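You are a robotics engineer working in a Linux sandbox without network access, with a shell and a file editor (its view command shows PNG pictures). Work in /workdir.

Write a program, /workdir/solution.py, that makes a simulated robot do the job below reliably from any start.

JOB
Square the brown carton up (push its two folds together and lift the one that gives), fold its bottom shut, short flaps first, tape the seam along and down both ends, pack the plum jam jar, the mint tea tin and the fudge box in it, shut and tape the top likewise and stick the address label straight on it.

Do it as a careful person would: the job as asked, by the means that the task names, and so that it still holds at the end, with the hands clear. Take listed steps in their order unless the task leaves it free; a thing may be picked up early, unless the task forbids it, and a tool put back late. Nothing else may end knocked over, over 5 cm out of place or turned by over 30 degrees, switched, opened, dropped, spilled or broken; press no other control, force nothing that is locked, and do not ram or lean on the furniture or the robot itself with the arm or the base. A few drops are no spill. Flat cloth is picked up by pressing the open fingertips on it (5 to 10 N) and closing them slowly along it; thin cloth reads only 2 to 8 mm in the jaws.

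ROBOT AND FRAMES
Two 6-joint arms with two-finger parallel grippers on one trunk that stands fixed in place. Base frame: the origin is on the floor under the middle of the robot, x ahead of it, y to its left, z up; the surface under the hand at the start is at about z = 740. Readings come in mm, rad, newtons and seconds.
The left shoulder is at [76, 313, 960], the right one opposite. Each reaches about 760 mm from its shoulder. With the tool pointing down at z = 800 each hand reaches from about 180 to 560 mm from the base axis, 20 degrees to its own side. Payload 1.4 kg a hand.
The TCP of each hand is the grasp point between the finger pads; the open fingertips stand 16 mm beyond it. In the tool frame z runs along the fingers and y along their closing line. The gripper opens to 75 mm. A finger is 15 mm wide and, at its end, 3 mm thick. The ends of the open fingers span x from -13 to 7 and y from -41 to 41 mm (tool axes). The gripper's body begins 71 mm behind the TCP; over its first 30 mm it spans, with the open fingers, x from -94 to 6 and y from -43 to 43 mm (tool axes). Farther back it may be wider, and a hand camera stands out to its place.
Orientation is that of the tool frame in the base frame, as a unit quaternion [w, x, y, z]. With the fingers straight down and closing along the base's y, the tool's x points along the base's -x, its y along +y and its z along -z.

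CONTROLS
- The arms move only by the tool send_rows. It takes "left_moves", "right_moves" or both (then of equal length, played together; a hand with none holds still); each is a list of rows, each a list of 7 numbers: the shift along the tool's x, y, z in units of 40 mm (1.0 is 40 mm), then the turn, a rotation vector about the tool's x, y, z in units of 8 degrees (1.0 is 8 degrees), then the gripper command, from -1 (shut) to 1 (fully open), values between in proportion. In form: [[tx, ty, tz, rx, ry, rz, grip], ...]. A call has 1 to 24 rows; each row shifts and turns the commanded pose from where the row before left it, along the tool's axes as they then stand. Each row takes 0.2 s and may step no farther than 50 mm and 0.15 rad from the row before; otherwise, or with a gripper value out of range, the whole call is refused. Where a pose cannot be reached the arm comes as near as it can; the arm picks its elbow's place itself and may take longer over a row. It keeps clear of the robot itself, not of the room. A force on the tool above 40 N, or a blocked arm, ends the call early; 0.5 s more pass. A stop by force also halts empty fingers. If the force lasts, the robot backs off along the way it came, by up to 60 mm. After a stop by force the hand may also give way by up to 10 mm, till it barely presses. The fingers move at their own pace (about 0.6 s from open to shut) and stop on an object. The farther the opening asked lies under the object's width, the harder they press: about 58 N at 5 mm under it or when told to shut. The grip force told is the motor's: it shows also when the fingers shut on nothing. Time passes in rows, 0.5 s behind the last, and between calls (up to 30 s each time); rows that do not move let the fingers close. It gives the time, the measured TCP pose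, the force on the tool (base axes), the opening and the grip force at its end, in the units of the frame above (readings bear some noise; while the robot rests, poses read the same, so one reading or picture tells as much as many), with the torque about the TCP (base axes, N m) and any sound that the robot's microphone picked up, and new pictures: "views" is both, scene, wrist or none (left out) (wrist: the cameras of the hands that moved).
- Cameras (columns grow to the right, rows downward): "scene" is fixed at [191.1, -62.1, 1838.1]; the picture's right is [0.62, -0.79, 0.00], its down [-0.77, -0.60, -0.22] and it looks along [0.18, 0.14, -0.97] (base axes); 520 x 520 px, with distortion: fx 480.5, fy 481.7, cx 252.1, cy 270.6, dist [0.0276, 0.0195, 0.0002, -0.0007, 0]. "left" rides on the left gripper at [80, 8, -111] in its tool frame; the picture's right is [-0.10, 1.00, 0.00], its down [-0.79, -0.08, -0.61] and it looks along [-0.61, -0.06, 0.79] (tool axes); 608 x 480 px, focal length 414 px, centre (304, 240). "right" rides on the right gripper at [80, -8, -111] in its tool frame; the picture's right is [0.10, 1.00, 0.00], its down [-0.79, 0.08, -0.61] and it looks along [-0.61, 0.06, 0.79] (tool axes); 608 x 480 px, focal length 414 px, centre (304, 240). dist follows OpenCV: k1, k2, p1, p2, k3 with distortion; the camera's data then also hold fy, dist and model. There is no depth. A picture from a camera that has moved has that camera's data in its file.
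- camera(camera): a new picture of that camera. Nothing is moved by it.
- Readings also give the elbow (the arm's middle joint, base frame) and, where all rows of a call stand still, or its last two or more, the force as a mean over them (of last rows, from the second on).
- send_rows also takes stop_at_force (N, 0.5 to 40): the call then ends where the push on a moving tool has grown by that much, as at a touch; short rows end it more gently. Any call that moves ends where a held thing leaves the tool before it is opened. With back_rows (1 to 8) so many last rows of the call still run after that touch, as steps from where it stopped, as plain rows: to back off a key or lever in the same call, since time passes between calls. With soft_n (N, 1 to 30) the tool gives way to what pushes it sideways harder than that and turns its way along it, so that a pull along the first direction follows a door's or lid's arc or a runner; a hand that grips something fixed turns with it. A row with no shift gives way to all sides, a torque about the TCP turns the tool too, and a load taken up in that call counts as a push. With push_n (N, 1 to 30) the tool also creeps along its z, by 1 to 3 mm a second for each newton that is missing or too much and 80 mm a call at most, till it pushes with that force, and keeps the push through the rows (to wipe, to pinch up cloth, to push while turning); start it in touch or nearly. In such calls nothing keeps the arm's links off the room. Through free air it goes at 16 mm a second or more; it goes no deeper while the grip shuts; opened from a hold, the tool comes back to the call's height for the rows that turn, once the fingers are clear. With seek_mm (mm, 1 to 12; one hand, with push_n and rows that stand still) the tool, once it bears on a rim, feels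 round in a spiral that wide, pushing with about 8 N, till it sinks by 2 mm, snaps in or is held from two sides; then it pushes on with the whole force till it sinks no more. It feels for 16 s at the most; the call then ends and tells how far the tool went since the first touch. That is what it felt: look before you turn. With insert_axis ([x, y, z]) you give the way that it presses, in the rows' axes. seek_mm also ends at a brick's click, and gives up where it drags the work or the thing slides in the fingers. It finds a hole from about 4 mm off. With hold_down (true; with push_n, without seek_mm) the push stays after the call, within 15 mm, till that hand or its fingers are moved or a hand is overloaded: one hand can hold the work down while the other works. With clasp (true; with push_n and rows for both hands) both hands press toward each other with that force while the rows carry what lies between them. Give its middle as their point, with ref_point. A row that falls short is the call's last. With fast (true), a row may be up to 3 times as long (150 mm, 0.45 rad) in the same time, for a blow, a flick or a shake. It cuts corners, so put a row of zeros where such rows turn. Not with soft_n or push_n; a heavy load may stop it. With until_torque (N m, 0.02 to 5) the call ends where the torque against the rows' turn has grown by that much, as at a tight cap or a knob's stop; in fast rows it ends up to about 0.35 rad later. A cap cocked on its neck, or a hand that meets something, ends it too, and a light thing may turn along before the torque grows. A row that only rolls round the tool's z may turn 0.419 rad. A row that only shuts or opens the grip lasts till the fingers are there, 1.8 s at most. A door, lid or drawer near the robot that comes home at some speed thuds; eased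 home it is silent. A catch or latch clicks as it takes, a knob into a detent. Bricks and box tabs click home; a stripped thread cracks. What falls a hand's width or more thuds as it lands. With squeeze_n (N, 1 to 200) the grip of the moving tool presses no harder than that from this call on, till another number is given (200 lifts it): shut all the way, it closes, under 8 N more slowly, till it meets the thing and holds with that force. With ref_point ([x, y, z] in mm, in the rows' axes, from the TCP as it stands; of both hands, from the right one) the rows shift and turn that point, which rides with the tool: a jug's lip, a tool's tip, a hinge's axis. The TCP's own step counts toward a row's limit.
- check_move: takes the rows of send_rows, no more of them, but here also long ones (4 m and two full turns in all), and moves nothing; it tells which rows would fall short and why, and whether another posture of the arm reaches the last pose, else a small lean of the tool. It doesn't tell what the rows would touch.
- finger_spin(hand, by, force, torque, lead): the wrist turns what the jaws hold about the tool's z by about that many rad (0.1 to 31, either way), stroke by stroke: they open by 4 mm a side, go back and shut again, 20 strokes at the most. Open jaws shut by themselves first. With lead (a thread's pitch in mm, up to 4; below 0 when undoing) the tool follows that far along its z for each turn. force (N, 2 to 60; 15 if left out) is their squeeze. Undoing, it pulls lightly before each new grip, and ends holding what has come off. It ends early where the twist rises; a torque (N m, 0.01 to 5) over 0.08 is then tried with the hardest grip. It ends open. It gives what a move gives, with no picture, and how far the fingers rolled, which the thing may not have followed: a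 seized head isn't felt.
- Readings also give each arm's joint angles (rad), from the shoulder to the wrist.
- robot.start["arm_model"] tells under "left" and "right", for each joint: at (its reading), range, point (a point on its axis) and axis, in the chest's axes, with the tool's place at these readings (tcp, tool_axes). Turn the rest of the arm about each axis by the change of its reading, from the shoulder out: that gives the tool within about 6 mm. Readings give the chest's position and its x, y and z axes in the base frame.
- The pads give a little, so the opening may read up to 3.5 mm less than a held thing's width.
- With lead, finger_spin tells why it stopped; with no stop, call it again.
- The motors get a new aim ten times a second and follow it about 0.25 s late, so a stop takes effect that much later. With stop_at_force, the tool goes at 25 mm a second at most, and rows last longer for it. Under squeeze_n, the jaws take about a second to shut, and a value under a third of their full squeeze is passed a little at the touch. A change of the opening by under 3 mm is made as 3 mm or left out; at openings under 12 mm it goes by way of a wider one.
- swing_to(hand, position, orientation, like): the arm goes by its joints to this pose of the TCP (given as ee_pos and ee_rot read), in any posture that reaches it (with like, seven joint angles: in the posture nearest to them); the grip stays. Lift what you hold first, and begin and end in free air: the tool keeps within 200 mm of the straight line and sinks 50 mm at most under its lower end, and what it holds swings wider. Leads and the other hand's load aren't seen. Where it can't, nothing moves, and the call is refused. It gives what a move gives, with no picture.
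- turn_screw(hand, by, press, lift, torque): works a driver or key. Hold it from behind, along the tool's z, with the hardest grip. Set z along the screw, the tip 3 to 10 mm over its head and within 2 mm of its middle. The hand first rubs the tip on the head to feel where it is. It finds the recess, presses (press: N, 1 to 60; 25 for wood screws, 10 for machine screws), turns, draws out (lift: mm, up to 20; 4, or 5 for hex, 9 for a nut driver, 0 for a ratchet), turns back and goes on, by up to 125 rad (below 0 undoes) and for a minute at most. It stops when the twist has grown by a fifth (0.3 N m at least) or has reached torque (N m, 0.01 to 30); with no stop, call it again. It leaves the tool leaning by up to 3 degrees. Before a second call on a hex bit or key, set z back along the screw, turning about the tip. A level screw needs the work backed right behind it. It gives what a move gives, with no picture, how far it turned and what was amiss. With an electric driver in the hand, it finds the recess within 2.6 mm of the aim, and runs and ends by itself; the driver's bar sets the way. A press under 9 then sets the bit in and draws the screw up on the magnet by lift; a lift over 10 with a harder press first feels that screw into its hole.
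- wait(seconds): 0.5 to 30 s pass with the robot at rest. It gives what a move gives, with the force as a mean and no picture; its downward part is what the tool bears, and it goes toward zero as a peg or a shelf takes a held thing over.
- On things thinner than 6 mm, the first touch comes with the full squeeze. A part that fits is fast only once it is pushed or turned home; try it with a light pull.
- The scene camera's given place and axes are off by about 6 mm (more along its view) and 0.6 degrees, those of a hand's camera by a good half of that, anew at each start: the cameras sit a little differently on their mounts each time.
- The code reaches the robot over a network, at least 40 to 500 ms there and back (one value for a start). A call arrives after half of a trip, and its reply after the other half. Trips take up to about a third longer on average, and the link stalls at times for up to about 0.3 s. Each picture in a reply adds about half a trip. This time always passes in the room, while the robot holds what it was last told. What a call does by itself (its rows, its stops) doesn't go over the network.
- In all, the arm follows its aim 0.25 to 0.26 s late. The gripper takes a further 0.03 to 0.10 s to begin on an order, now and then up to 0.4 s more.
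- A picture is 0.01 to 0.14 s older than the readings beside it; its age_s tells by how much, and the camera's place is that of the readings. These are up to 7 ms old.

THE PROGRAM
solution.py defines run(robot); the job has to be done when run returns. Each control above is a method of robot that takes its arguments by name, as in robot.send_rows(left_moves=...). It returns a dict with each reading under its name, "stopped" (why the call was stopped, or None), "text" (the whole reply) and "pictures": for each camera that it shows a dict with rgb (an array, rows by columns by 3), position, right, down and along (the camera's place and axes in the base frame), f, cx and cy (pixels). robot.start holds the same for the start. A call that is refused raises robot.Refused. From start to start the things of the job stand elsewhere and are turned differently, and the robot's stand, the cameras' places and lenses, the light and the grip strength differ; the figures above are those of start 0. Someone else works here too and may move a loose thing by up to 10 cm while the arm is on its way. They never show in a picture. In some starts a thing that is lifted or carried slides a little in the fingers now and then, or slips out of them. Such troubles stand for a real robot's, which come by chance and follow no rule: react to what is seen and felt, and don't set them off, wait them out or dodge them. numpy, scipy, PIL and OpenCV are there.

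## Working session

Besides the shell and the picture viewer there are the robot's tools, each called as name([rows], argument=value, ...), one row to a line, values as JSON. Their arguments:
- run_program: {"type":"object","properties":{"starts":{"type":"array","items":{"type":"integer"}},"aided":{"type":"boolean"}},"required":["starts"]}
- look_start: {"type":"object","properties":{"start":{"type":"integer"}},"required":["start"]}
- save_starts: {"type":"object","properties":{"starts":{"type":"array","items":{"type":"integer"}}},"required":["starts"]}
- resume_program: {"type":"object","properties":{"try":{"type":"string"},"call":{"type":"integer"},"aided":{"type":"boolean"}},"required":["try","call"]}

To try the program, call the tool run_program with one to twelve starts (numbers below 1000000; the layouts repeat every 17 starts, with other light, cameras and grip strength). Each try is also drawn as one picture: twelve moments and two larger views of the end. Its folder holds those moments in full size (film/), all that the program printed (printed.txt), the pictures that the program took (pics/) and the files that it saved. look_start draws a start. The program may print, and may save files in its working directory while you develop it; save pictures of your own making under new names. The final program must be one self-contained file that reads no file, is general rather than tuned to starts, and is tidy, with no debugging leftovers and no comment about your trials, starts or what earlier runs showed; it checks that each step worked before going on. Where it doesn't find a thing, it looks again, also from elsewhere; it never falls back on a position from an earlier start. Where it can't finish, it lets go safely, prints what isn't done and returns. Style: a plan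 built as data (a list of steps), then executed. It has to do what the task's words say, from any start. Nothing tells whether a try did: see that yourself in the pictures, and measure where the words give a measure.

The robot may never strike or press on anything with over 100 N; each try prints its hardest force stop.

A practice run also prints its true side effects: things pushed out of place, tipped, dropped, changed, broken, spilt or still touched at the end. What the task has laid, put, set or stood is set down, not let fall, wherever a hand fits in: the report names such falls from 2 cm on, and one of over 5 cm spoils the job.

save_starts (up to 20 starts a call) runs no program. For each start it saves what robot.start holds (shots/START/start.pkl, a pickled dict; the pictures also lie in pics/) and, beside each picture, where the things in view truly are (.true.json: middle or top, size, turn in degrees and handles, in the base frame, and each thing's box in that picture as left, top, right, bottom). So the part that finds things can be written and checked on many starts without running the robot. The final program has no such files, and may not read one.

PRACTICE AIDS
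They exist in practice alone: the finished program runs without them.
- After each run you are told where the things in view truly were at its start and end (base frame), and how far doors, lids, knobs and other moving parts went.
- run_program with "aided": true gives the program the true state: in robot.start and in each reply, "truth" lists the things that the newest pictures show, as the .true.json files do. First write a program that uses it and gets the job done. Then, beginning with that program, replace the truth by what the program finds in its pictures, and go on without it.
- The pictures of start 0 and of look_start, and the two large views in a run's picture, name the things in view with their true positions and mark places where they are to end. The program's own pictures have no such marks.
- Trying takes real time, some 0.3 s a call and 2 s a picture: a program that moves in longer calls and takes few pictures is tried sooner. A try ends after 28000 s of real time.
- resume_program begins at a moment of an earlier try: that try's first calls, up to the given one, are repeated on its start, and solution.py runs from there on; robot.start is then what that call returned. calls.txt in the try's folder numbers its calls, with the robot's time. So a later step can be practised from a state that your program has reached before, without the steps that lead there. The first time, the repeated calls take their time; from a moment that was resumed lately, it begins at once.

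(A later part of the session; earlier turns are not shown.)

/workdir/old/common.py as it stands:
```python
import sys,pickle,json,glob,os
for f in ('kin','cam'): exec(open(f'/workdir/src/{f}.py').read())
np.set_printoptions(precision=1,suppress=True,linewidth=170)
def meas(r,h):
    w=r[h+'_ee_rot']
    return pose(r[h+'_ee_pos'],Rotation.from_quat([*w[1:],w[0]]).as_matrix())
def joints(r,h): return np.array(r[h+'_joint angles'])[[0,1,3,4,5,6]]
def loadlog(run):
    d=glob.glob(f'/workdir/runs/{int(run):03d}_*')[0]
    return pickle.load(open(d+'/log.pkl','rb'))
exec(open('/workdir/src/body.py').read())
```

```bash
cd /workdir && cat src/job.py
```

```text
# ---------------------------------------------------------------- the job

class Job(Body):
    """The robot, and what it has seen of the things and done with them."""

    def __init__(self, robot):
        super().__init__(robot)
        self.places, self.kinds, self.dropped, self.taping_places = {}, dict(KINDS), set(), {}
        self.goods = {goods.name: goods for goods in goods_to_pack()}
        self.points = self.carton = self.seen = self.seen_at = self.gun_home = self.tray_home = self.label = self.label_hold = self.trouble = self.left = None
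        self.gun_in_hand, self.strip_laid = GUN_AS_TAKEN, False

    def level(self, name, place):
        """The height that a thing stands at: the tray's floor or the table."""
        if name in self.goods and "tray" in self.places:
            return TABLE + 4 * np.all(abs(apply(inv(self.frame("tray")), vec(*place[:2], 0))[:2]) < (95, 80))
        return TABLE

    def frame(self, name):
        return flat(*self.places[name], self.level(name, self.places[name])) @ self.kinds[name].rest

    def put(self, name, place):
        """Note where a thing stands; what is in the tray goes along with it."""
        for item in (tray_load(self, place) if name == "tray" and name in self.places else {name: place}).items():
            self.note(*item)

    def note(self, name, place):
        self.places[name] = place
        F = self.frame(name)
        if name == "table":
            self.table = np.float32(apply(F, TABLE_OUTLINE)[:, :2])
        else:
            self.things[name] = [Balls(placed(lying_gun(place), GUN_BALLS))] if name == "gun" else KINDS[name].shapes(F)
        if name == "feeder":
            self.things["label"] = [Box(F @ pose(LABEL_OUTLINE.mean(0)), (*LABEL, 8))]

    def lose(self, arm):
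        """What has slipped from a hand is taken to lie under it till it is seen."""
        if arm.holds in self.goods or arm.holds == "gun":
            self.dropped.add(arm.holds)
            self.put(arm.holds, vec(*arm.tip[:2], self.places[arm.holds][2]))
        arm.unload()

    def aside(self):
        """How the places of work shift and turn where the table does not reach across the robot's middle."""
        shifts = np.outer(np.arange(0, 221, 10), (-0.1, -1, -0.11))
        return shifts[np.argmax(np.minimum(self.on_table(shifts + (470, 20, 0)), 150))]

    def expect(self, carton):
        self.carton, self.things["carton"] = carton, carton.shapes()

    @contextlib.contextmanager
    def imagining(self):
        """Whatever is noted meanwhile of where the things stand is forgotten afterwards."""
        before = dict(self.places), dict(self.things), self.carton
        try:
            yield
        finally:
            self.places, self.things, self.carton = before

    def back_off(self, hand):
        """Withdraw a hand from whatever it has come near to."""
        arm = self.arms[hand]
        if not arm.holds and self.room(hand, arm.q, arm.width) < 15:
            ways = unit(np.array([Z, -arm.pose[:3, 2], Z - arm.pose[:3, 2]]))
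            q = ik(hand, shifted(arm.pose, ways[:, None] * vec(15, 30, 45)[:, None]))
            room = self.room(hand, q, arm.width).sum(1) - 999 * (margin(q).min(1) < 0)
            self.move(step=10, **{hand: shifted(arm.pose, 45 * ways[room.argmax()])})


def places_near(job, wish, *ranges):
    return nearest(grid(*ranges).T, wish, (1, 1, 2.5)) + job.aside()


def work_zone(job):
    return lying(vec(450, 30, -10) + job.aside(), 2).shapes() + shut(vec(480, 20, -15) + job.aside(), True).shapes()


def tray_is_clear(job):
    return tray_room(job, job.places["tray"], work_zone(job)) > 20


def clear_tray_away(job):
    """A tray that stands where the carton is worked on is drawn aside, to where the goods can still be reached."""
    def plan(place):
        plan_dragging(job, place)
        job.worth += min(tray_room(job, place, [*zone, *job.shapes(("table", *tray_load(job, place)))]), 80) / 20
        with job.imagining():
            job.put("tray", place)
            for goods in job.goods.values():
                F = job.frame(goods.name)
                job.best_of(lambda hand: plan_moving(job, hand, goods, F, shifted(F, 90 * Z)), zip(HANDS), 1)

    if not tray_is_clear(job):
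        find(job, "tray")
        zone = work_zone(job)
        job.tray_home = job.places["tray"] if job.tray_home is None else job.tray_home
        places = job.places["tray"] + grid(range(-100, 221, 20), range(-300, 301, 25), range(-45, 46, 15)).T
        places = sorted(places, key=lambda place: min(norm((place - arm_base(hand))[:2]) for hand in HANDS))
        drag_tray(job, job.best_place((place for place in places if tray_room(job, place, zone) > 45), plan, 20))


def tray_is_home(job):
    return job.tray_home is None or np.all(gap(flat(*job.tray_home), flat(*job.places["tray"])) < vec(25, 12))


def tray_can_go_home(job):
    return tray_is_home(job) or can(plan_dragging, job, job.tray_home)


def standing_place(carton):
    return vec(*carton.T[:2, 3], wrap(bearing(carton.T[:, 0]), 180))


def shift_carton_for(job, plan, shifts):
    """Make the least of the shifts after which the plan can be made; the carton lags behind the hands, so an ample one is best."""
    def suits(shift):
        with job.imagining():
            job.expect(Carton(flat(*here + shift, job.carton.T[2, 3]), job.carton.shear, job.carton.flaps))
            return can(job.need_room, job.carton.shapes(), 20) and can(plan, job)

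    here, shifts = standing_place(job.carton), nearest(shifts, (0, 0, 0), (1, 1, 2))
    ample = (shift for shift in shifts if suits(shift) and suits(0.7 * shift))
    shift_carton(job, (here + shift for shift in itertools.chain(ample, filter(suits, shifts))))


def make_room_for(job, plan):
    """Slide the upright carton a little, or back towards where it is taped, if that is what the plan needs."""
    if job.carton.T[2, 2] > 0.9 and not any(arm.holds for arm in job.arms.values()) and not can(plan, job):
        back = taping_places(job, job.carton.taped)[:6] - standing_place(job.carton)
        shift_carton_for(job, plan, np.vstack([back, grid(range(-70, 71, 35), range(-70, 71, 35), (-15, 0, 15)).T]))


def make_way_for_tray(job):
    def plan(job):
        if tray_room(job, job.tray_home, job.carton.shapes()) < 25:
            raise Cramped("no room for the tray")
        plan_dragging(job, job.tray_home)

    if not tray_can_go_home(job):
        shift_carton_for(job, plan, grid(range(-160, 41, 20), range(-160, 161, 20), range(-45, 46, 15)).T)


def put_tray_back(job):
    if not tray_is_home(job):
        drag_tray(job, job.tray_home)
        find(job, "tray")


def plan_squaring(job, place, drifts=((10, 5, 0), (2, 14, -2))):
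    """All that is done to the lying carton; it creeps a little meanwhile."""
    if job.carton.shear < LOOSE:
        plan_loosening(job, lying(place, 2))
    plan_pushing(job, lying(place + (6, 0, 0), 12))
    for drift in drifts:
        plan_setting(job, lying(place + drift, 50))
    plan_standing_up(job, lying(place + (4, 8, -5), 92), (place[0], 50, -10) + job.aside())


def lies_well(job):
    return can(plan_squaring, job, job.carton.base(), [(6, 6, 0), (0, 6, -1)])


def spare(job, plan, *args):
    """How much reach and room a plan has to spare; 0 is plenty."""
    job.worth = 0
    return job.worth if can(plan, job, *args) else -np.inf


def lying_places(job):
    places = places_near(job, (440, 45, -12), range(365, 501, 15), range(-40, 185, 11), range(-36, 21, 8))
    return (place for place in places if can(job.need_room, lying(place, 2).shapes() + lying(place, FULLY_BENT).shapes(), 4))


def draw_carton_near(job):
    def plan(place):
        plan_squaring(job, place)
        plan_slide(job, job.carton, place)

    here = spare(job, plan_squaring, job.carton.base())
    if here < -7:
        place = job.best_place(lying_places(job), plan, 16)
        if spare(job, plan_squaring, place) > here + 1.5:
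            slide(job, place)


def make_loose(job):
    if job.carton.shear < LOOSE:
        loosen(job)


def make_square(job):
    """A half open carton that has crept out of its place is first drawn back by its flap."""
    def plan(place):
        plan_setting(job, lying(place, shear))
        plan_standing_up(job, lying(place, 92), (place[0], 50, -10) + job.aside())
        return plan_swinging(job, job.carton, lying_pose(place, shear), 0)

    shear = job.carton.shear
    if not can(plan_setting, job, job.carton):
        place = job.best_place(lying_places(job), plan, 6)
        carry_by_flap(job, *plan(place), lying(place, shear))
        see_carton(job)
    set_square(job)


def shut(place, below):
    return Carton(upright(place, below), 90, [48, 90, 48, 90] + [90 * below] * 4)


def taping_places(job, below):
    """Where the carton is best taped, standing on its open flaps or on its bottom; a good place has good ones round it."""
    if below not in job.taping_places:
        axes = range(395, 546, 15), range(-30, 96, 25), range(-32, 1, 6)
        places = grid(*axes).T + job.aside()
        cartons = [shut(place, below) for place in places]
        worths = np.maximum([spare(job, plan_gun_run, c) if can(need_footing, job, c) else -5 for c in cartons], -5)
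        around = uniform_filter(worths.reshape([len(axis) for axis in axes]), 3, mode="nearest").ravel() - worths
        hopes = worths + around / 2 - norm((places - job.aside() - (470, 20, -15)) / (400, 150, 25))
        first = np.argsort(-hopes)[:16]
        worths = around[first] / 2 + [spare(job, plan_taping, cartons[k]) if worths[k] > -5 else -np.inf for k in first]
        job.taping_places[below] = places[first[np.argsort(-worths)]][:np.isfinite(worths).sum()]
    return job.taping_places[below]


def stand_carton_up(job):
    places = [*taping_places(job, False)[:6], *places_near(job, (430, 40, -10), range(390, 481, 30), range(10, 101, 30), (-20, 0, 20))]
    place = job.best_place(places, lambda place: plan_standing_up(job, job.carton, place), 3)
    carry_by_flap(job, *plan_standing_up(job, job.carton, place), Carton(upright(place), job.carton.shear))


def bring_to_gun(job):
    places, here = taping_places(job, job.carton.taped), spare(job, plan_taping, job.carton)
    if here < -2 and len(places) and spare(job, plan_taping, shut(places[0], job.carton.taped)) > here + 1:
        shift_carton(job, places)


def packing_places(job):
    def plan(job, place):
        carton = Carton(upright(place, True), 90, [0] * 4 + [90] * 4)
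        job.need_room(carton.shapes(), 15)
        for goods in job.goods.values():
            job.best_of(lambda hand, grasp: plan_put_in(job, hand, goods, carton, grasp), itertools.product(HANDS, goods.grasps), 1)

    places = [*taping_places(job, True)[:6], *places_near(job, (450, 30, -15), range(410, 491, 20), (10, 30, 50), (-20, -10))]
    return list(itertools.islice((place for place in places if can(plan, job, place)), 8))


def can_be_set_down(job):
    return job.carton.taped or job.carton.T[2, 2] < 0.5 and can(plan_setting_down, job, job.carton, packing_places(job))


def make_way(job):
    if job.carton.flaps[[0, 2]].max() > 4.5:
        spread_long_flaps(job)


def fold_short_flap(job, k):
    if not can(fold_flap, job, k):
        see_carton(job)
        spread_long_flaps(job)
        see_carton(job)
        fold_flap(job, k)


def long_flaps(job):
    """The more open one first."""
    return sorted((0, 2), key=lambda k: job.carton.flaps[k])


def fold_second_long_flap(job):
    k, held = long_flaps(job)
    if can(plan_long_flap, job, job.carton, held, [k]):
        fold_long_flap(job, held, [k])
    else:
        fold_flap(job, k)


def tape(job):
    """After a pass that fails the gun is laid down, to be grasped anew."""
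    job.strip_laid = False
    try:
        if not job.holder("gun"):
            take_gun(job)
        tape_seam(job)
    except Failed:
        if job.holder("gun"):
            attempt(job, "lay the tape gun down", put_gun_down)
        raise


def stick_label(job):
    if not job.holder("label"):
        peel_label(job)
    lay_label(job)
    press_label(job)


def clear_hands(job):
    for hand in HANDS * 3:
        if not can(job.park, hand):
            can(job.back_off, hand)


# A step's words, its action, the look at its outcome, the check, and the plan that the carton's place has to allow.
Step = collections.namedtuple("Step", "what do look done needs", defaults=(None, None, None))
TRIES = 7


def closing(end):
    """The steps that shut and tape the end of the carton that is up."""
    return [
        Step(f"fold the {end}'s near short flap", lambda job: fold_short_flap(job, 3), see_carton,
             lambda job: job.carton.flaps[3] > 35, lambda job: plan_flap(job, 3)),
        Step(f"crease the {end}'s near short flap", lambda job: crease_flap(job, 3), see_carton,
             lambda job: job.carton.flaps[3] > 72, lambda job: plan_crease(job, job.carton, 3)),
        Step(f"fold the {end}'s far short flap", lambda job: fold_short_flap(job, 1), see_carton,
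             lambda job: job.carton.flaps[1] > 35, lambda job: plan_flap(job, 1)),
        Step(f"fold the {end}'s first long flap", lambda job: fold_long_flap(job, 1, (0, 2)), see_carton,
             lambda job: job.carton.flaps[[0, 2]].max() > 35 and job.carton.flaps[1] > 72,
             lambda job: plan_long_flap(job, job.carton, 1, (0, 2))),
        Step(f"fold the {end}'s second long flap", fold_second_long_flap, see_carton,
             lambda job: job.carton.flaps[[0, 2]].min() > 35, lambda job: plan_flap(job, long_flaps(job)[0])),
        Step(f"bring the {end} within the tape gun's reach", bring_to_gun, see_carton, lambda job: can(plan_taping, job, job.carton)),
        Step(f"tape the {end}", tape, see_tape, lambda job: job.strip_laid),
        Step("lay the tape gun down", put_gun_down, None, lambda job: not job.holder("gun")),
    ]


PLAN = [
    Step("look round", survey),
    Step("find the things", find_things),
    Step("make room for the work", clear_tray_away, lambda job: job.tray_home is None or find(job, "tray"), tray_is_clear),
    Step("draw the flat carton within reach", draw_carton_near, see_carton, lies_well),
    Step("lift the fold that gives", make_loose, see_carton, lambda job: job.carton.shear > 35 or job.carton.shear >= LOOSE and lies_well(job)),
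    Step("push the folds together", push_folds, see_carton, lambda job: job.carton.shear > 35),
    Step("set the carton square", make_square, see_carton, lambda job: job.carton.shear > 76),
    Step("stand the carton bottom up", stand_carton_up, see_carton, lambda job: job.carton.T[2, 2] > 0.9),
    *closing("bottom"),
    Step("turn the carton on its end", lambda job: turn_on_end(job, packing_places(job)), see_carton,
         can_be_set_down, lambda job: plan_on_end(job, *ON_END)),
    Step("turn the carton open end up", lambda job: turn_open_end_up(job, packing_places(job)), see_carton, lambda job: job.carton.taped),
    Step("spread flaps that lean in", make_way, see_carton, lambda job: True),
    *[Step(f"pack the {name}", lambda job, name=name: pack(job, name), see_carton, lambda job, name=name: job.goods[name].packed,
           lambda job, name=name: plan_taking(job, job.goods[name])) for name in (FUDGE, JAR, TIN)],
    *closing("top"),
    Step("put the tape gun back", put_gun_back, lambda job: find(job, "gun"), gun_is_home),
    Step("stick the label on", stick_label),
    Step("make way for the tray", make_way_for_tray, see_carton, tray_can_go_home),
    Step("put the tray back", put_tray_back, None, tray_is_home),
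    Step("take the hands away", clear_hands, see_carton),
]


def attempt(job, what, action):
    """Gives what went wrong, if anything did."""
    try:
        action(job)
    except (Failed, job.robot.Refused, ValueError, LookupError, cv2.error) as error:
        print(f"trouble as I {what}: {error}")
        for hand in HANDS:
            with contextlib.suppress(Failed, job.robot.Refused):
                job.back_off(hand)
        return error
    return None


def works(job, step):
    """Try a step and look at the outcome; one with no check has worked when nothing went wrong in it."""
    job.trouble = attempt(job, step.what, step.do)
    if step.look and all(attempt(job, "look at the work", step.look) for _ in range(2)):
        raise Failed("I cannot see how the work stands")
    return step.done(job) if step.done else not job.trouble


def carry_out(job, steps):
    """Do each step till it is seen to have worked; where a failure has undone the steps before, go back to them."""
    n, failures = 0, collections.Counter()
    while n < len(steps):
        job.left = steps[n:]
        if works(job, steps[n]):
            n += 1
            continue
        failures[n] += 1
        if failures[n] == TRIES:
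            raise Failed(job.trouble or "it did not work")
        if isinstance(job.trouble, Cramped) and steps[n].needs:
            works(job, Step("make room for the hands", lambda job: make_room_for(job, steps[n].needs), see_carton))
        while n and steps[n - 1].done and not steps[n - 1].done(job):
            n -= 1


def leave_off(job):
    """Set down what the hands hold and take them away."""
    for hand in HANDS:
        held = job.arms[hand].holds
        if held in job.goods:
            attempt(job, "set the goods back", lambda job: set_back(job, hand, job.goods[held]))
        elif held:
            attempt(job, f"put the {held} down", put_gun_down if held == "gun" else lay_label)
    if job.gun_home is not None and not job.holder("gun") and not gun_is_home(job):
        attempt(job, "put the tape gun back", put_gun_back)
    attempt(job, "put the tray back", put_tray_back)
    attempt(job, "take the hands away", clear_hands)


def run(robot):
    job = Job(robot)
    try:
        carry_out(job, PLAN)
        print("The carton is packed, taped and labelled.")
    except Failed as error:
        leave_off(job)
        print(f"I could not {job.left[0].what}: {error}. Not done: {'; '.join(step.what for step in job.left)}.")
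```

```bash
cd /workdir && cat tools/sim.py tools/rsim.py tools/common.py tools/par tools/b
```

```text
# planning-only run of the whole chain against a robot that goes where it is told:  tools/par tools/sim.py '[(layout,seed),..]'
exec(open('/workdir/tools/common.py').read())
import traceback
class Fake:
    class Refused(Exception): pass
DRIFT={'draw':((3,1,1),(6,5,4)),'lift':((5,1,0),(3,4,1)),'push':((0,5,-1),(2,1,1)),'set the':((2,3,-1),(5,8,3)),'stand':((9,-3,0),(6,2,1)),'far short':((4,-2,0),(4,2,1)),
       "bottom's second":((0,0,0),(3,22,2)),'turn':((0,0,0),(4,2,3)),'bring':((0,0,0),(4,4,2))}
def call(job,name,**a):
    job.moves+=name!='camera'; job.calls+=1
    for h,arm in job.arms.items():
        arm.reading=(np.delete(a['like'],2) if name=='swing_to' and a['hand']==h else ik(h,arm.aim)-arm.offset); arm.width=arm.width if arm.holds else arm.opening
    job.sounds+=['rip']; return dict(stopped=None,text='')
Body.call=call
_rows=Arm.rows
def rows(arm,aims,op):
    q=ik(arm.hand,np.array(aims)); c=clearance(body(arm.hand,q,op[-1]),TRUNK).min(); m=margin(q-arm.offset).min()
    if c<2 or m<0.02:
        fr=[f.name for f in traceback.extract_stack() if f.name not in('rows','move','<dictcomp>','ease')][-1]; J.notes.append(f'{J.n}:{fr} tr{c:.0f} m{m:.2f}')
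    return _rows(arm,aims,op)
Arm.rows=rows
def grasp(job,hand,a,b,what,*r,**k): job.grip(hand,0); job.arms[hand].holds=what; job.arms[hand].width=(a+b)/2; job.things.pop(what,None)
Body.grasp=grasp; Body.look=lambda job,c:FakeView; Arm.learn=lambda *a:None
def feel_down(job,**p): job.move(**p); return p
Body.feel_down=feel_down
def locate(*a): return True
def see_near(*a): return True
def fit_held(job,views,frames,spread,*a): return 0*spread
_lah=look_at_held
def look_at_held(job,*a):
    V=_lah(job,*a)
    if not V: job.notes.append(f'{job.n}:no held view')
    return V
class FakeView: T=pose((0,0,2000))
_loosen=loosen
def loosen(job):
    try: _loosen(job)
    except Failed as e:
        if 'rim' not in str(e): raise
    job.expect(lying(job.carton.base(),14))
def sim_see(job):
    if job.seen is job.carton and job.seen_at==job.moves: return
    clear_hands(job); c=job.carton; m,s=next((v for k,v in DRIFT.items() if k in job.what),((0,0,0),(1.5,1.5,.7))); d=job.noise.normal(m,s)
    if abs(c.T[2,1])>.5: c=lying(c.base()+d,c.shear+job.noise.normal(0,1)*(c.shear>5))
    else: c=Carton(shifted(flat(*c.T[:2,3])@turned(rz(d[2]))@flat(*-c.T[:2,3])@c.T,d*(1,1,0)),c.shear-6*('stand' in job.what),c.flaps+np.r_[job.noise.normal(0,1.5,4),0,0,0,0])
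    job.expect(c); middle=corners(c).mean(0)
    n=sum(can(job.look_at,h,middle,430,bearing(middle-arm_base(h))+15*SIDE[h],55) for h in HANDS if not job.arms[h].holds)
    if not n: job.notes.append(f'{job.n}:no view')
    job.seen,job.seen_at=job.carton,job.moves
look_names=('see_carton','see_tape'); see_carton=sim_see
def attempt(job,what,action):
    try: action(job)
    except Failed as e:
        tb=[t.name for t in traceback.extract_tb(e.__traceback__) if t.name not in('<lambda>','attempt','best','best_of','best_place')]
        note=f'{job.n}:!{">".join(tb[-2:])} {str(e)[:32]}'
        if note not in job.notes: job.notes.append(note)
        for h in HANDS: can(job.back_off,h)
        return str(e)
def simulate(s,seed,first=2,last=99,job=None):
    global J
    J=job=job or layout(s); job.robot=Fake; job.notes=[]; job.calls=0; job.noise=np.random.default_rng(seed+100*s); job.sounds=[]; t=time.time(); job.at={}
    job.goods={g.name:g for g in goods_to_pack()}; job.taping_places={}; job.gun_in_hand=GUN_AS_TAKEN; job.gun_home=job.places['gun']; job.tray_home=getattr(job,'tray_home',None); job.seen=job.carton; job.seen_at=-1
    for k,v in Job.__dict__.get('fresh',lambda j:{})(job).items(): setattr(job,k,v)
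    def wrap_(n,st):
        def do(job):
            job.n,job.what=n,st.what; job.at[n]=job.carton; st.do(job)
        return st._replace(do=do,look=sim_see if st.look and st.look.__name__ in look_names else st.look)
    try: carry_out(job,[wrap_(n,st) for n,st in enumerate(PLAN)][first:last]); end='ok'
    except Failed as e: end=f'FAILED {job.n}'
    c=job.carton
    tidy(f'L{s}/{seed}',end,f'{time.time()-t:.0f}s',*(['at',c.base().round() if abs(c.T[2,1])>.5 else np.r_[c.T[:2,3],wrap(bearing(c.T[:,1])-90,180)].round()] if end!='ok' else []),'; '.join(dict.fromkeys(job.notes)))
    return job
if __name__=='__main__':
    for a in eval(sys.argv[1]):
        try: simulate(*(a if isinstance(a,tuple) else (a,0)))
        except Exception: print(a,traceback.format_exc()[-500:])
# planning sim from real states:  tools/par tools/rsim.py '[("110_283",seed),..]'
exec(open('/workdir/tools/sim.py').read().split("if __name__")[0])
_dt=drag_tray
def drag_tray(job,goal): _dt(job,goal); job.notes.append(f'{job.n}:tray {job.places["tray"].round()}')
_sc=shift_carton
def shift_carton(job,places): _sc(job,places); c=job.carton; job.notes.append(f'{job.n}:carton {np.r_[c.T[:2,3],wrap(bearing(c.T[:,1])-90,180)].round()}')
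for r,seed in eval(sys.argv[1]):
    job=offline(r,'2'); job.tray_home=None; print(r,end=' '); simulate(int(r.split('_')[1])%17,seed,job=job)
import sys,pickle,json,glob,os,time
_src=''.join(open('/workdir/'+f).read() for f in open('/workdir/src/ORDER').read().split())
exec(_src)
np.set_printoptions(precision=1,suppress=True,linewidth=170)
def meas(r,h):
    w=r[h+'_ee_rot']
    return pose(r[h+'_ee_pos'],Rotation.from_quat([*w[1:],w[0]]).as_matrix())
def joints(r,h): return np.array(r[h+'_joint angles'])[[0,1,3,4,5,6]]
def rundir(run):
    run=str(run); n,_,s=run.partition('_')
    return glob.glob(f'/workdir/runs/{int(n):03d}_'+(f'start{s}' if s else '*'))[0]
def loadlog(run): return pickle.load(open(rundir(run)+'/log.pkl','rb'))
def _cls(n): return globals()[n]
class _U(pickle.Unpickler):
    def persistent_load(s,p): return _cls
def load_state(run,name):
    d=_U(open(rundir(run)+f'/state_{name}.pkl','rb')).load()[1]
    BASE_SHIFT.update(d.get('_base',{h:np.zeros(3) for h in HANDS})); return d
def load(f): return _U(open(f,'rb')).load()
TRUTH=pickle.load(open('/workdir/tools/truth.pkl','rb'))
def offline(run,name):
    job=Job.__new__(Job); job.__dict__.update(dict(kinds=dict(KINDS),dropped=set()),**load_state(run,name)); job.worth=0; job.kinds=dict(KINDS)
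    for g in goods_to_pack(): job.goods[g.name].way=g.way; job.goods[g.name].nudge=0
    for a in job.arms.values(): a.__dict__.setdefault('balked',[])
    job.__dict__.setdefault('stood_at',[])
    return job
def pic_view(job,path):
    from PIL import Image
    j=json.load(open(path[:-4]+'.json')); j['rgb']=np.array(Image.open(path).convert('RGB')); v=View(j); h=path[:-4].split('_')[-1]; v.tint=job.tints[h]
    if h=='scene': return v
    r=pickle.load(open('/workdir/shots/0/start.pkl','rb')); a=job.arms[h]; v.hand=h; v.held=inv(meas(r,h))@View(r['pictures'][h]).T
    v.reading=ik(h,shifted(v.T@inv(v.held),BASE_SHIFT[h])); v.T=fk(h,v.reading+a.offset)@v.held@a.mount; v.mask_jaws(OPEN)
    return v
def draw(im,v,segs,col=(255,0,0),S=1):
    for a,b in np.reshape(segs,(-1,2,3)):
        P=np.linspace(a,b,6); ok=apply(inv(v.T),P)[:,2]>20
        if ok.sum()>1: cv2.polylines(im,[(((v.project(P[ok])+.5)*S-.5)*16).astype(np.int32)],False,col,1,cv2.LINE_AA,4)
    return im
def box_edges(b):
    c=apply(b.T,grid((-1,1),(-1,1),(-1,1)).T*b.half)
    return np.array([(c[i],c[j]) for i in range(8) for j in range(i) if bin(i^j).count('1')==1])
def true_base(t):
    """place (x,y,yaw) of the flat carton's lower wall"""
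    W={'brown carton':(0,0),'brown carton back wall':(0,-150),'brown carton left wall':(0,35),'brown carton right wall':(0,-185)}
    yaw=t['brown carton inside']['yaw']+90; n=[k for k in W if k in t][0]
    return vec(*(np.array(t[n]['centre'][:2])-rz(yaw)[:2,:2]@W[n]),yaw)
def survey85(s):
    d=load_state(f'85_{s}','survey')
    for v in d['views']+[d['scene']]:
        if v.hand and not hasattr(v,'held'): v.held=inv(fk(v.hand,v.reading))@v.told
        v.mask=np.ones(v.rgb.shape[:2],np.uint8)
        if v.hand: v.mask_jaws(v.opening); v.mask_balls(v.covers[0].balls)
        else: v.mask_points(apply(CHEST.T,LATTICE*CHEST.half)); v.mask_balls(np.vstack(d['parked']))
    for h in ('left','right',None):
        W=[v for v in d['views']+[d['scene']] if v.hand==h]; t=table_tint(W)
        for v in W: v.tint=t
    return d
def true_places(t):
    P={n:vec(*t[n]['centre'][:2],t[n]['yaw']) for n in ('fudge box','plum jam jar','mint tea tin')}
    P['tray']=vec(*t['gift tray']['centre'][:2],t['gift tray']['yaw']); P['carton']=true_base(t)
    e=t['address label']; P['feeder']=vec(*apply(flat(*e['centre'][:2],e['yaw']+90),-57*X)[:2],e['yaw']+90)
    e=t['blue tape gun']; P['gun']=vec(*e['handles'][0][:2],e['yaw'])
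    return P
def job85(s):
    f=f'/tmp/job85_{s}.pkl'; d=survey85(s); job=Job.__new__(Job); job.__dict__.update(d); job.worth=0; job.kinds=dict(KINDS); job.dropped=set(); job.places={}; job.taping_places={}; job.goods={g.name:g for g in goods_to_pack()}; job.gun_in_hand=inv(TAPING_GRASP)
    if not os.path.exists(f):
        V=d['views']; pickle.dump(dict(table=KINDS['table'].refine(V,KINDS['table'].search(V+[d['scene']],(550,-150),400)[0])[0],leaflet=leaflet_place(d['points'],V)),open(f,'wb'))
    P=pickle.load(open(f,'rb')); P.update(true_places(d['t0'])); job.put('tray',P['tray'])
    for n,p in P.items(): job.put(n,p)
    del job.things['unexplored']; job.expect(lying(P['carton'],2)); return job
def why(job,f,*a):
    job.worth=0
    try: f(job,*a); return '%4.1f'%job.worth
    except Failed as e:
        import traceback; tb=[t.name for t in traceback.extract_tb(e.__traceback__)]; return ' '+[t for t in tb if t.startswith(('plan_','need_'))][-1][5:8]
def layout(s,name='2'):
    for f in sorted(glob.glob(f'/workdir/runs/*_start*/state_{name}.pkl'),reverse=True):
        r,st=re.search(r'runs/(\d+)_start(\d+)',f).groups()
        if int(st)%17==s and int(r)>=91: job=offline(f'{r}_{st}',name); job.tag=f'{r}_{st}'; return job
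    job=job85(s); job.tag=f'85_{s}'; return job
def tidy(*a): print(re.sub(r' +',' ',re.sub(r'\.(?=[ \]])','',' '.join(map(str,a)))).replace('[ ','['),flush=True)
def run_pics(run):
    """call number -> (picture path, reply)"""
    P=sorted([p for p in glob.glob(rundir(run)+'/pics/*.png') if int(os.path.basename(p).split('_')[0])>0],key=lambda p:int(os.path.basename(p).split('_')[0]))
    C=[e for e in loadlog(run) if e['name']=='camera']
    assert len(P)==len(C),(len(P),len(C))
    return {e['n']:(p,e['r']) for e,p in zip(C,P)}
#!/bin/bash
# tools/par script.py 'list'  : runs the script on two halves of the list (S)
export OMP_NUM_THREADS=1; cd /workdir; A=$(mktemp); B=$(mktemp)
python3 $1 "list($2)[::2]" > $A 2>&1 & python3 $1 "list($2)[1::2]" > $B 2>&1; wait; cat $A $B; rm $A $B
#!/bin/bash
cd /workdir; cat $(cat src/ORDER) exp/dev.py exp/aid.py $1 > solution.py; python3 - <<'P'
g={'__name__':'sol'}; import os; s=open('solution.py').read(); os.makedirs('/tmp/dry',exist_ok=True); os.chdir('/tmp/dry'); exec(compile(s,'solution.py','exec'),g)
for r in g['RESUME'] or (): print('resume',os.path.basename(g['_rundir'](r[0])),'call',g['load_state'](*r)[0],g['call_time'](*r))
P
python3 tools/undef.py solution.py
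python3 - <<'P'
import ast,collections
t=ast.parse(''.join(open('/workdir/'+f).read() for f in open('/workdir/src/ORDER').read().split())); c=collections.Counter()
for n in t.body:
    if isinstance(n,(ast.FunctionDef,ast.ClassDef)): c[n.name]+=1
    elif isinstance(n,ast.Assign): c.update(x.id for g in n.targets for x in ast.walk(g) if isinstance(x,ast.Name) and isinstance(x.ctx,ast.Store))
u=collections.Counter(x.id for x in ast.walk(t) if isinstance(x,ast.Name) and isinstance(x.ctx,ast.Load))
d=[k for k,v in c.items() if v>1 and k not in('YAW','LEAN','TWIST')]; e=[k for k in c if not u[k] and k!='run']
if d or e: print('duplicates',d,'unused',e)
P
```

```bash
cd /workdir && sed -i 's/        return str(e)$/        return e/' tools/sim.py && time tools/par tools/rsim.py '[("110_283",0),("112_402",0),("110_302",0),("112_400",0),("112_405",0),("112_406",0)]'
```

```text
110_283 L11/0 ok 71s 2:tray [667 -316 -37]; 32:carton [331 -117 -72]; 33:tray [589 -116 -82]
110_302 L13/0 ok 63s 2:tray [655 -346 -34]; 32:clamp_and_carry tr-1 m0.63; 32:carton [309 -239 -71]; 33:tray [535 -122 -49]
112_405 L14/0 ok 54s 28:brace tr-1 m0.70
112_402 L11/0 ok 66s 2:tray [667 -341 -38]; 32:carton [322 -127 -72]; 33:tray [591 -116 -83]
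112_400 L9/0 ok 59s 28:brace tr2 m0.69; 28:brace tr-4 m0.68
112_406 L15/0 ok 54s 28:brace tr-3 m0.68
real	3m8.830s
user	5m50.671s
sys	0m12.902s
```

```bash
cd /workdir && cat src/square.py src/turn.py
```

```text
# ---------------------------------------------------------------- squaring the carton

TABLE_FRICTION = 0.55
FLAP_END = HALF_DEPTH[0] + FLAP
LOOSE, LOOSENED, PAST_SQUARE, FULLY_BENT, WALL_SPRING = 8.0, 44.0, 104.0, 138.0, 45.0
CREASE_FORCE, ASTRIDE = 5.0, 60.0
BUT_CARTON = dict(but=("arm", "carton"), touching=("table",))


def lying(place, shear):
    return Carton(lying_pose(place, shear), shear)


def along_short_wall(shear, radius=SHORT, out=BOARD):
    """A point on the short wall that rises, in the frame of the wall that lies on the table."""
    return vec(0, -LONG / 2 - radius * cos(shear) - out * sin(shear), TABLE + BOARD + radius * sin(shear) - out * cos(shear))


def to_far_fold(shear):
    return unit(vec(0, LONG + SHORT * cos(shear), -SHORT * sin(shear)))


def drag(way):
    return 5 * (1.1 * TABLE_FRICTION * unit(way[2] - way[1] + 1e-6) - Z)


def plan_slide(job, carton, goal):
    start, end, paths = flat(*carton.base()), flat(*goal), {}
    for share in (0.25, 0.5, 0.75):
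        job.need_room(lying(carton.base() * (1 - share) + goal * share, 2).shapes(), 0, 0.3)
    job.worth -= norm((goal - carton.base()) / (400, 400, 80))
    top = TABLE + 2 * BOARD + SHORT * sin(carton.shear) * vec(0.2, 1)
    for hand, y, z in zip(HANDS, (80, -150), top):
        spots = np.array([[apply(F, (x, y, z + up)) for F, up in ((start, 50), (start, 0), (end, 0), (end, 50))]
                          for x in (0, 45, 95)])
        options = touch_at(spots[:, None], Z, ATTITUDES[:, None]).reshape(-1, 4, 4, 4)
        other = body("left", ik("left", paths["left"]), 0).reshape(-1, 4) if paths else None
        paths[hand] = job.best(hand, options, 0, np.add.outer((0, 0.2, 0.5), LEAN / 60).ravel(), other=other, push=drag(spots[0]),
                               but=("carton",) if paths else ("arm", "carton"), touching=("table",))
    return paths


def slide(job, goal):
    """Press on the flat carton with both hands and draw it to the goal."""
    paths = plan_slide(job, job.carton, goal)
    job.reach({h: P[0] for h, P in paths.items()}, 0)
    job.move(step=8, hold=1, **{h: [P[1], loaded(h, P[1], -5 * Z), *loaded(h, P[1:3], drag(P[:, :3, 3]))] for h, P in paths.items()})
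    job.move(step=12, **{h: [loaded(h, P[2], -3 * Z), P[2], P[3]] for h, P in paths.items()})
    job.expect(lying(goal, 2))


def feel_beside(job, outward, **poses):
    """Set the fingertips on the table beside the carton; one that lands on the carton is set down farther out."""
    job.reach({h: shifted(T, 40 * Z) for h, T in poses.items()}, 0)
    landed = job.feel_down(**poses)
    high = {h: apply(T, TOE)[2] > TABLE + 8.5 for h, T in landed.items()}
    if any(high.values()):
        job.move(step=8, **{h: shifted(T, 20 * Z) for h, T in landed.items()})
        landed = job.feel_down(**{h: shifted(T, 8 * high[h] * outward[h]) for h, T in poses.items()})
    return landed.values()


def plan_loosening(job, carton):
    F = flat(*carton.base())
    slant, lean, side = grid((17, 22, 27, 32), range(0, 61, 10), (1, -1))
    pin = apply(F, (-FLAP_END - 9, -15, TABLE + 3))
    options = shifted(toes(pin, F[:3, 0], slant, lean, side)[:, None], [0 * Z, -12 * F[:3, 0], 40 * Z])
    left, *_ = job.best("left", options, 0, abs(slant - 27) / 20 + abs(lean - 15) / 100, want=12, push=np.outer((-11, 0, 0), Z), **BUT_CARTON)
    along, slant, lean, side = grid((-34, -20), (21, 28, 35, 42), range(0, 61, 10), (1, -1))
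    folds = apply(F, vec(0, -LONG / 2 - SHORT - 10, TABLE + 3) + np.outer(along, X))
    right, _ = job.best("right", shifted(toes(folds, F[:3, 1], slant, lean, side)[:, None], [0 * Z, 40 * Z]), 0,
                        abs(slant - 42) / 30 + abs(lean - 10) / 60 + abs(along + 20) / 100, want=12, **BUT_CARTON)
    job.need_table(pin, folds[0])
    return dict(left=left, right=right)


def loosen(job):
    """Dead flat, the folds only lock when pushed: hold the lower flap by its bare rim and raise the free fold."""
    ahead, across = flat(*job.carton.base())[:3, :2].T
    left, right = feel_beside(job, dict(left=-ahead, right=-across), **plan_loosening(job, job.carton))
    job.move(step=6, left=[shifted(left, 6 * Z), shifted(left, 6 * Z - 12 * ahead)], right=[shifted(right, 2 * Z)] * 2)
    job.ease(left=shifted(left, 6 * Z + 3 * ahead))
    job.move(step=3, hold=1, left=shifted(left, 6 * Z + 15 * ahead))
    pin = pose(job.arms["left"].pose[:3, 3] - 3 * Z + 3 * ahead, left[:3, :3])
    job.move(step=4, hold=1, left=[pin, loaded("left", pin, ahead - 11 * Z, TOE)])
    pinned = 0.3 < (apply(job.arms["left"].pose, TOE) - apply(left, TOE))[2] < 6.5
    right = shifted(right, 1.5 * Z + 9 * across)
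    turn = flat(0, 0, bearing(ahead))[:3, :3]

    def lifted(shear):
        push = min(2 + shear / 6, 6) * turn @ to_far_fold(shear)
        way = turn @ (along_short_wall(shear) - along_short_wall(2))
        return loaded("right", shifted(right, way), push + Z, TOE), loaded("left", pin, ahead - 11 * Z - push * vec(0.5, 0.5, 0), TOE)

    if pinned:
        job.move(step=3, right=right)
        arc = [lifted(s) for s in np.linspace(2, LOOSENED, 8)]
        job.move(step=6, hold=3, right=[a[0] for a in arc], left=[a[1] for a in arc])
        job.move(step=10, right=[a[0] for a in arc[:1:-1]], left=[a[1] for a in arc[:1:-1]])
    job.move(step=10, left=[pin, shifted(pin, 6 * Z - 15 * ahead), shifted(pin, 50 * Z - 25 * ahead)],
             right=[shifted(right, 20 * Z - 5 * across), shifted(right, 25 * Z - 10 * across), shifted(right, 60 * Z - 10 * across)])
    if not pinned:
        raise Failed("the fingertip missed the lower flap's rim")
    job.expect(lying(job.carton.base(), 14))


def plan_stop(job, carton):
    """The left hand's pose with its fingertips on the table behind the fold that is to stay."""
    F = flat(*carton.base())
    stop = apply(F, (-15, LONG / 2 + 8, TABLE + 3))
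    job.need_table(stop)
    slant, lean, side = grid((22, 30, 38, 46), range(0, 61, 10), (1, -1))
    options = shifted(toes(stop, -F[:3, 1], slant, lean, side)[:, None], [0 * Z, 40 * Z])
    return job.best("left", options, 0, abs(slant - 42) / 25 + lean / 100, want=12, push=np.outer((1, 0), -9 * Z - 4 * F[:3, 1]),
                    **BUT_CARTON)[0]


def bend_against_stop(job, stop, way, opening, pushes):
    """Set the left hand down as a stop, and push the free fold along its way; gives the left hand's way back."""
    stop, = feel_beside(job, dict(left=rz(job.carton.base()[2]) @ Y), left=stop)
    job.move(step=8, left=loaded("left", stop, -9 * Z, TOE))
    job.reach(dict(right=way[0]), opening)
    job.ease(right=way[1])
    job.move(step=7, hold=1, right=loaded("right", way[2:], pushes, TOE),
             left=[loaded("left", stop, -9 * Z - min(norm(push[:2]), 4) * 0.6 * unit(push * (1, 1, 0)), TOE) for push in pushes])
    return [stop, shifted(stop @ pose(-15 * Z), 5 * Z), stop @ pose(-70 * Z)]


def across_carton(carton, sizes, dips):
    """Forces towards the fold that stays."""
    return np.c_[0 * sizes, sizes * cos(dips), -sizes * sin(dips)] @ rz(carton.base()[2]).T


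def plan_pushing(job, carton):
    F = flat(*carton.base())
    shears = np.linspace(carton.shear, PAST_SQUARE, int(PAST_SQUARE - carton.shear) // 7 + 2)
    for s in shears[::-5]:
        job.need_room(lying(carton.base(), s).shapes(), -5, 5 / len(shears))
    spots = [along_short_wall(s) + vec(-15, 1, -12) if s < 90 else along_short_wall(s, SHORT - 12) - 15 * X for s in shears]
    spots = apply(F, [spots[0] + (0, -14, 45), spots[0] - 14 * Y] + spots)
    spots[:, 2] = np.maximum(spots[:, 2], TABLE + 6)
    slant, lean, side = grid((2, 8, 14, 20), range(0, 61, 10), (1, -1))
    options = np.stack([toes(p, F[:3, 1], slant, lean, side) for p in spots], 1)
    way = job.best("right", options, 0, abs(slant - 14) / 20 + abs(lean - 10) / 100, want=12, **BUT_CARTON)
    return plan_stop(job, carton), way, shears


def push_folds(job):
    """One hand stops a fold; the other pushes the opposite fold towards it and lifts it till the carton is square."""
    stop, way, shears = plan_pushing(job, job.carton)
    sizes = np.interp(shears, (shears[0], shears[0] + 25, 100), (2, 6.5, 5.5))
    away = bend_against_stop(job, stop, way, 0, across_carton(job.carton, sizes, np.interp(shears, (0, 90, 104), (-4, 27, 39))))
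    job.call("wait", seconds=3)
    back = shifted(way[2:][shears > shears[-1] - 62][::-1], rz(job.carton.base()[2]) @ Y * -4)
    job.move(step=8, right=[*back, shifted(back[-1], rz(job.carton.base()[2]) @ (0, -15, 45))])
    job.move(step=10, left=away)
    job.expect(lying(job.carton.base(), 55))


def plan_setting(job, carton):
    """The right hand's lower finger pushes the short wall up; past square the upper one comes to bear on the top."""
    F = flat(*carton.base())
    shears = np.r_[np.linspace(min(carton.shear, 80), 88, 4), 96, PAST_SQUARE, 115, 126, FULLY_BENT]
    for s in shears[3::2]:
        job.need_room(lying(carton.base(), s).shapes(), -5, 0.6)
    dips = np.interp(shears, (35, 55, 88, 100, 135), (28, 40, 45, 63, 71))
    spots = [along_short_wall(s, SHORT - 25) + vec(-15, ASTRIDE / 2 * sin(dip), ASTRIDE / 2 * cos(dip)) for s, dip in zip(shears, dips)]
    lean, side = grid(range(0, 61, 10), (1, -1))
    options = np.stack([toes(apply(F, p), F[:3, 1], 90 - dip + 0 * lean, lean, side) for p, dip in zip(spots, dips)], 1)
    start = shifted(options[:, 0], F[:3, :3] @ (along_short_wall(shears[0], 0, 8) - along_short_wall(shears[0], 0, 0)))
    options = np.concatenate([np.stack([shifted(start, F[:3, :3] @ vec(0, -cos(dips[0]), sin(dips[0])) * 65), start], 1), options], 1)
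    way = job.best("right", options, ASTRIDE, abs(lean - 10) / 100, want=12, **BUT_CARTON)
    return plan_stop(job, carton), way, shears


def set_square(job):
    """The creases spring back, so bend the carton well past square; pressed steeply, it then stays without the stop."""
    stop, way, shears = plan_setting(job, job.carton)
    dips, n = np.interp(shears, (55, 88, 100), (-10, 25, 76)), np.sum(shears <= PAST_SQUARE)
    sizes = CREASE_FORCE / np.maximum(cos(dips - shears + 90), 0.53)
    pushes = across_carton(job.carton, sizes * np.clip((shears - shears[0] + 5) / WALL_SPRING, 0, 1), dips)
    away = bend_against_stop(job, stop, way[:n + 2], ASTRIDE, pushes[:n])
    job.move(step=10, left=away)
    job.expect(lying(job.carton.base(), PAST_SQUARE))
    job.park("left")
    job.move(step=7, hold=1, right=loaded("right", way[n + 2:], pushes[n:], TOE))
    job.call("wait", seconds=10)
    easing = loaded("right", way[2:], pushes * np.clip((shears - FULLY_BENT) / WALL_SPRING + 1, 0, 1)[:, None], TOE)[3:]
    job.move(step=8, right=[*easing[::-1], shifted(easing[0], rz(job.carton.base()[2]) @ (0, -45, 35))])
    job.expect(lying(job.carton.base(), 90))

# ---------------------------------------------------------------- turning the carton

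CLAMP_DIP = 0.19  # fingers that point down more steeply slide on a wall
CLAMP_OPENING, CLAMP_FORCE, CARTON_WEIGHT, SLIDING_FRICTION = 50.0, 7.0, 1.5, 0.3
ON_END = (480, 40, -10, -20)  # where the carton is best stood on its end, and the level at which it is clamped


def upright(place, shut_below=False):
    """The frame of a carton that stands at place (x, y, yaw), on its open flaps or on its shut end."""
    return flat(*place, TABLE + (HALF_DEPTH[0] + BOARD if shut_below else FLAP_END))


def corners(carton):
    return np.vstack([apply(b.T, grid((-1, 1), (-1, 1), (-1, 1)).T * b.half) for b in carton.shapes()])


def need_footing(job, carton):
    """A corner of the carton may jut a little over the table's edge."""
    job.need_table(*(corners(carton) * 0.75 + carton.T[:3, 3] * 0.25))


def tumbling(carton, goal, lifts):
    """The carton on its way to the goal, its lowest corner that high over the table."""
    way = [Carton(blend(carton.T, goal, s), carton.shear, carton.flaps) for s in np.linspace(0, 1, len(lifts))]
    for c, lift in zip(way, lifts):
        c.T = shifted(c.T, (TABLE + lift - corners(c)[:, 2].min()) * Z)
    return way


def plan_standing_up(job, carton, place):
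    return job.best_of(lambda turn: plan_swinging(job, carton, upright(place) @ turned(rz(turn)), 1), zip((0, 180)))


def plan_swinging(job, carton, goal, up):
    """A hand's way with the flap, which bends to suit it, as the lying carton goes up to the goal or only along."""
    way = tumbling(carton, goal, up * vec(0, 5, 15, 20, 20, 15, 0))
    for c in way[1:]:
        job.need_room(c.shapes(), 10)
    need_footing(job, way[-1])
    along, slant, side, first, last = grid((-35, 0, 35), range(-80, 81, 10), (0, 180), (-8, -16, -24), (-8, 0, 8, 14))
    cost = abs(along) / 100 + abs(slant) / 120 + abs(first) / 40 + abs(last) / 20
    grasp = pinches(along, slant, side)
    bends = first + up * (np.outer((0, 0, 0, 0, 0.3, 0.7, 1), last) - np.outer((0, 0.4, 0.8, 1, 1, 1, 1), first))
    poses = [c.frames()[6] @ turned(rx(-b)) @ grasp for c, b in zip(way, bends)]
    for k in range(1 if up else len(way)):
        poses[k] = pose((way[k].frames()[6] @ grasp)[:, :3, 3], poses[k][:, :3, :3])
    paths = np.stack([poses[0] @ pose(-60 * Z), *poses, shifted(poses[-1] @ pose(-40 * Z), 28 * way[-1].frames()[6, :3, 2])], 1)
    walls = [c.shapes(but=(6,)) for c in (way[0], *way, way[-1])]
    return job.best_of(lambda hand: (hand, job.best(hand, paths, 40, cost, also=walls, but=("arm", "carton"))), zip(HANDS))


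def carry_by_flap(job, hand, path, carton):
    """Pinch the upper long flap of the lying carton's bottom and lead it along the path."""
    job.park(OTHER[hand])
    job.travel(hand, path[0], 40)
    job.ease(**{hand: path[1]})
    job.grasp(hand, 1, 7, "flap", path[0])
    job.move(step=14, turn=4, hold=1, **{hand: path[2:-1]})
    job.expect(carton)
    job.release(hand, 30, path[-1])


def plan_clamping(job, carton, goal, level, lift):
    """Both hands' ways as they clamp the long walls. To tip the carton, one hand drives it with open fingers; shut ones are pivots."""
    way = tumbling(carton, goal, lift * vec(0, 0.7, 1, 1, 1, 0.7, 0))
    for n, c in enumerate(way[1:]):
        job.need_room(c.shapes(), min(5 * n, 10))
    need_footing(job, way[-1])
    stages, off = [way[0], *way, way[-1]], np.outer(np.r_[35, np.zeros(len(way)), 35], Z)
    shares, walls = np.r_[0, np.linspace(0, 1, len(way)), 1], [c.shapes() for c in stages]

    def faces(hand):
        out = -SIDE[hand] * np.sign(carton.T[1, 1]) * Y
        return np.array([c.T for c in stages]) @ pose(out * (SHORT / 2 + BOARD) + level * Z, axes_zx(out, X))

    def driving(hand):
        spin, *keys = grid(range(0, 360, 15), *[(-40, -26, -14, -7, 0, 7, 14, 26, 40)] * 3)
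        tilts = np.array(keys).T @ [np.interp(shares, (0, 0.5, 1), k) for k in np.eye(3)]
        paths = faces(hand) @ touch_at(off, Z, rz(spin)[:, None] @ ry(tilts) @ FINGERS_DOWN)
        cost = np.abs(tilts).max(1) / 90 + np.ptp(tilts, axis=1) / 120 + 30 * np.maximum(-paths[..., 2, 2].min(1) - CLAMP_DIP, 0)
        return job.best(hand, paths[cost < 4], CLAMP_OPENING, cost[cost < 4], also=walls, but=("arm", "carton"))

    def pivoting(hand):
        F = faces(hand)
        slant, dip, roll = grid(range(-48, 49, 6), (0, 5, 8, 11) if lift else range(0, 61, 10), range(-180, 180, 20))
        R = down(bearing(-F[:, :3, 2].mean(0)) + slant, 90 - dip, roll)
        paths = touch_at((F @ pose(off))[:, :3, 3], F[:, :3, 2], R[:, None])
        return job.best(hand, paths, 0, abs(slant) / 70 + dip / 60, also=walls, but=("arm", "carton"))

    def plan(driver):
        paths = {hand: pivoting(hand) for hand in HANDS if hand != driver}
        return way[-1], driver, {driver: driving(driver), **paths} if driver else paths

    return job.best_of(plan, zip(HANDS if lift else [None]))


def clamp_and_carry(job, carton, driver, paths, drag):
    """Clamp the carton between the hands and lead it along the paths against a force of drag."""
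    job.reach({h: P[0] for h, P in paths.items()}, {h: CLAMP_OPENING * (h == driver) for h in HANDS})
    job.ease(**{h: blend(P[1], P[0], 0.15) for h, P in paths.items()})
    inward = {h: unit(carried(paths[OTHER[h]], TIP) - carried(paths[h], TIP)) for h in HANDS}
    pressing = {h: loaded(h, P, CLAMP_FORCE * inward[h]) for h, P in paths.items()}
    leading = {h: loaded(h, P, CLAMP_FORCE * inward[h] + drag / 2) for h, P in paths.items()}
    job.move(step=6, hold=1, **{h: [paths[h][1], pressing[h][1]] for h in HANDS})
    job.move(step=12, turn=4, hold=1, **{h: [*leading[h][1:-1], shifted(pressing[h][-2], -4 * Z)] for h in HANDS})
    job.move(step=8, **{h: paths[h][-2:] for h in HANDS})
    job.expect(carton)


def plan_setting_down(job, carton, places):
    """From its end, the carton goes on to stand on its taped bottom."""
    options = [(flat(*place) @ turned(ry(180)), level) for place in places for level in (-34, -40)]
    return job.best_of(lambda goal, level: plan_clamping(job, carton, goal, level, 14), options, 3)


def plan_on_end(job, x, y, yaw, level):
    return plan_clamping(job, job.carton, flat(*job.aside() + (x, y, yaw)) @ turned(ry(90)), level, 14)


def turn_on_end(job, places):
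    """Also sets a carton right that stands on its end already, but in a poor place."""
    def plan(*how):
        first = plan_on_end(job, *how)
        plan_setting_down(job, first[0], places[:3])
        return first

    options = nearest(grid(range(440, 521, 20), range(-20, 61, 20), (-20, -10, 0), (-20, -34)).T, ON_END)
    if not job.carton.taped:
        clamp_and_carry(job, *job.best_of(plan, options[:40], 3), CARTON_WEIGHT * Z)


def turn_open_end_up(job, places):
    if not job.carton.taped:
        carton, driver, paths = plan_setting_down(job, job.carton, places)
        clamp_and_carry(job, Carton(carton.T @ turned(ry(180)), 90, np.roll(carton.flaps, 4)), driver, paths, CARTON_WEIGHT * Z)


def shift_carton(job, places):
    """Slide the upright carton to the first of the places where it can be brought."""
    options = ((flat(*place), level) for place in places for level in (34, 20))
    weight = CARTON_WEIGHT + sum(goods.weight for goods in job.goods.values() if goods.packed)
    carton, driver, paths = job.best_of(lambda goal, level: plan_clamping(job, job.carton, goal, level, 0), options, 2)
    way = carton.T[:3, 3] - job.carton.T[:3, 3]
    clamp_and_carry(job, carton, driver, paths, SLIDING_FRICTION * weight * way / max(norm(way), 10))
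```

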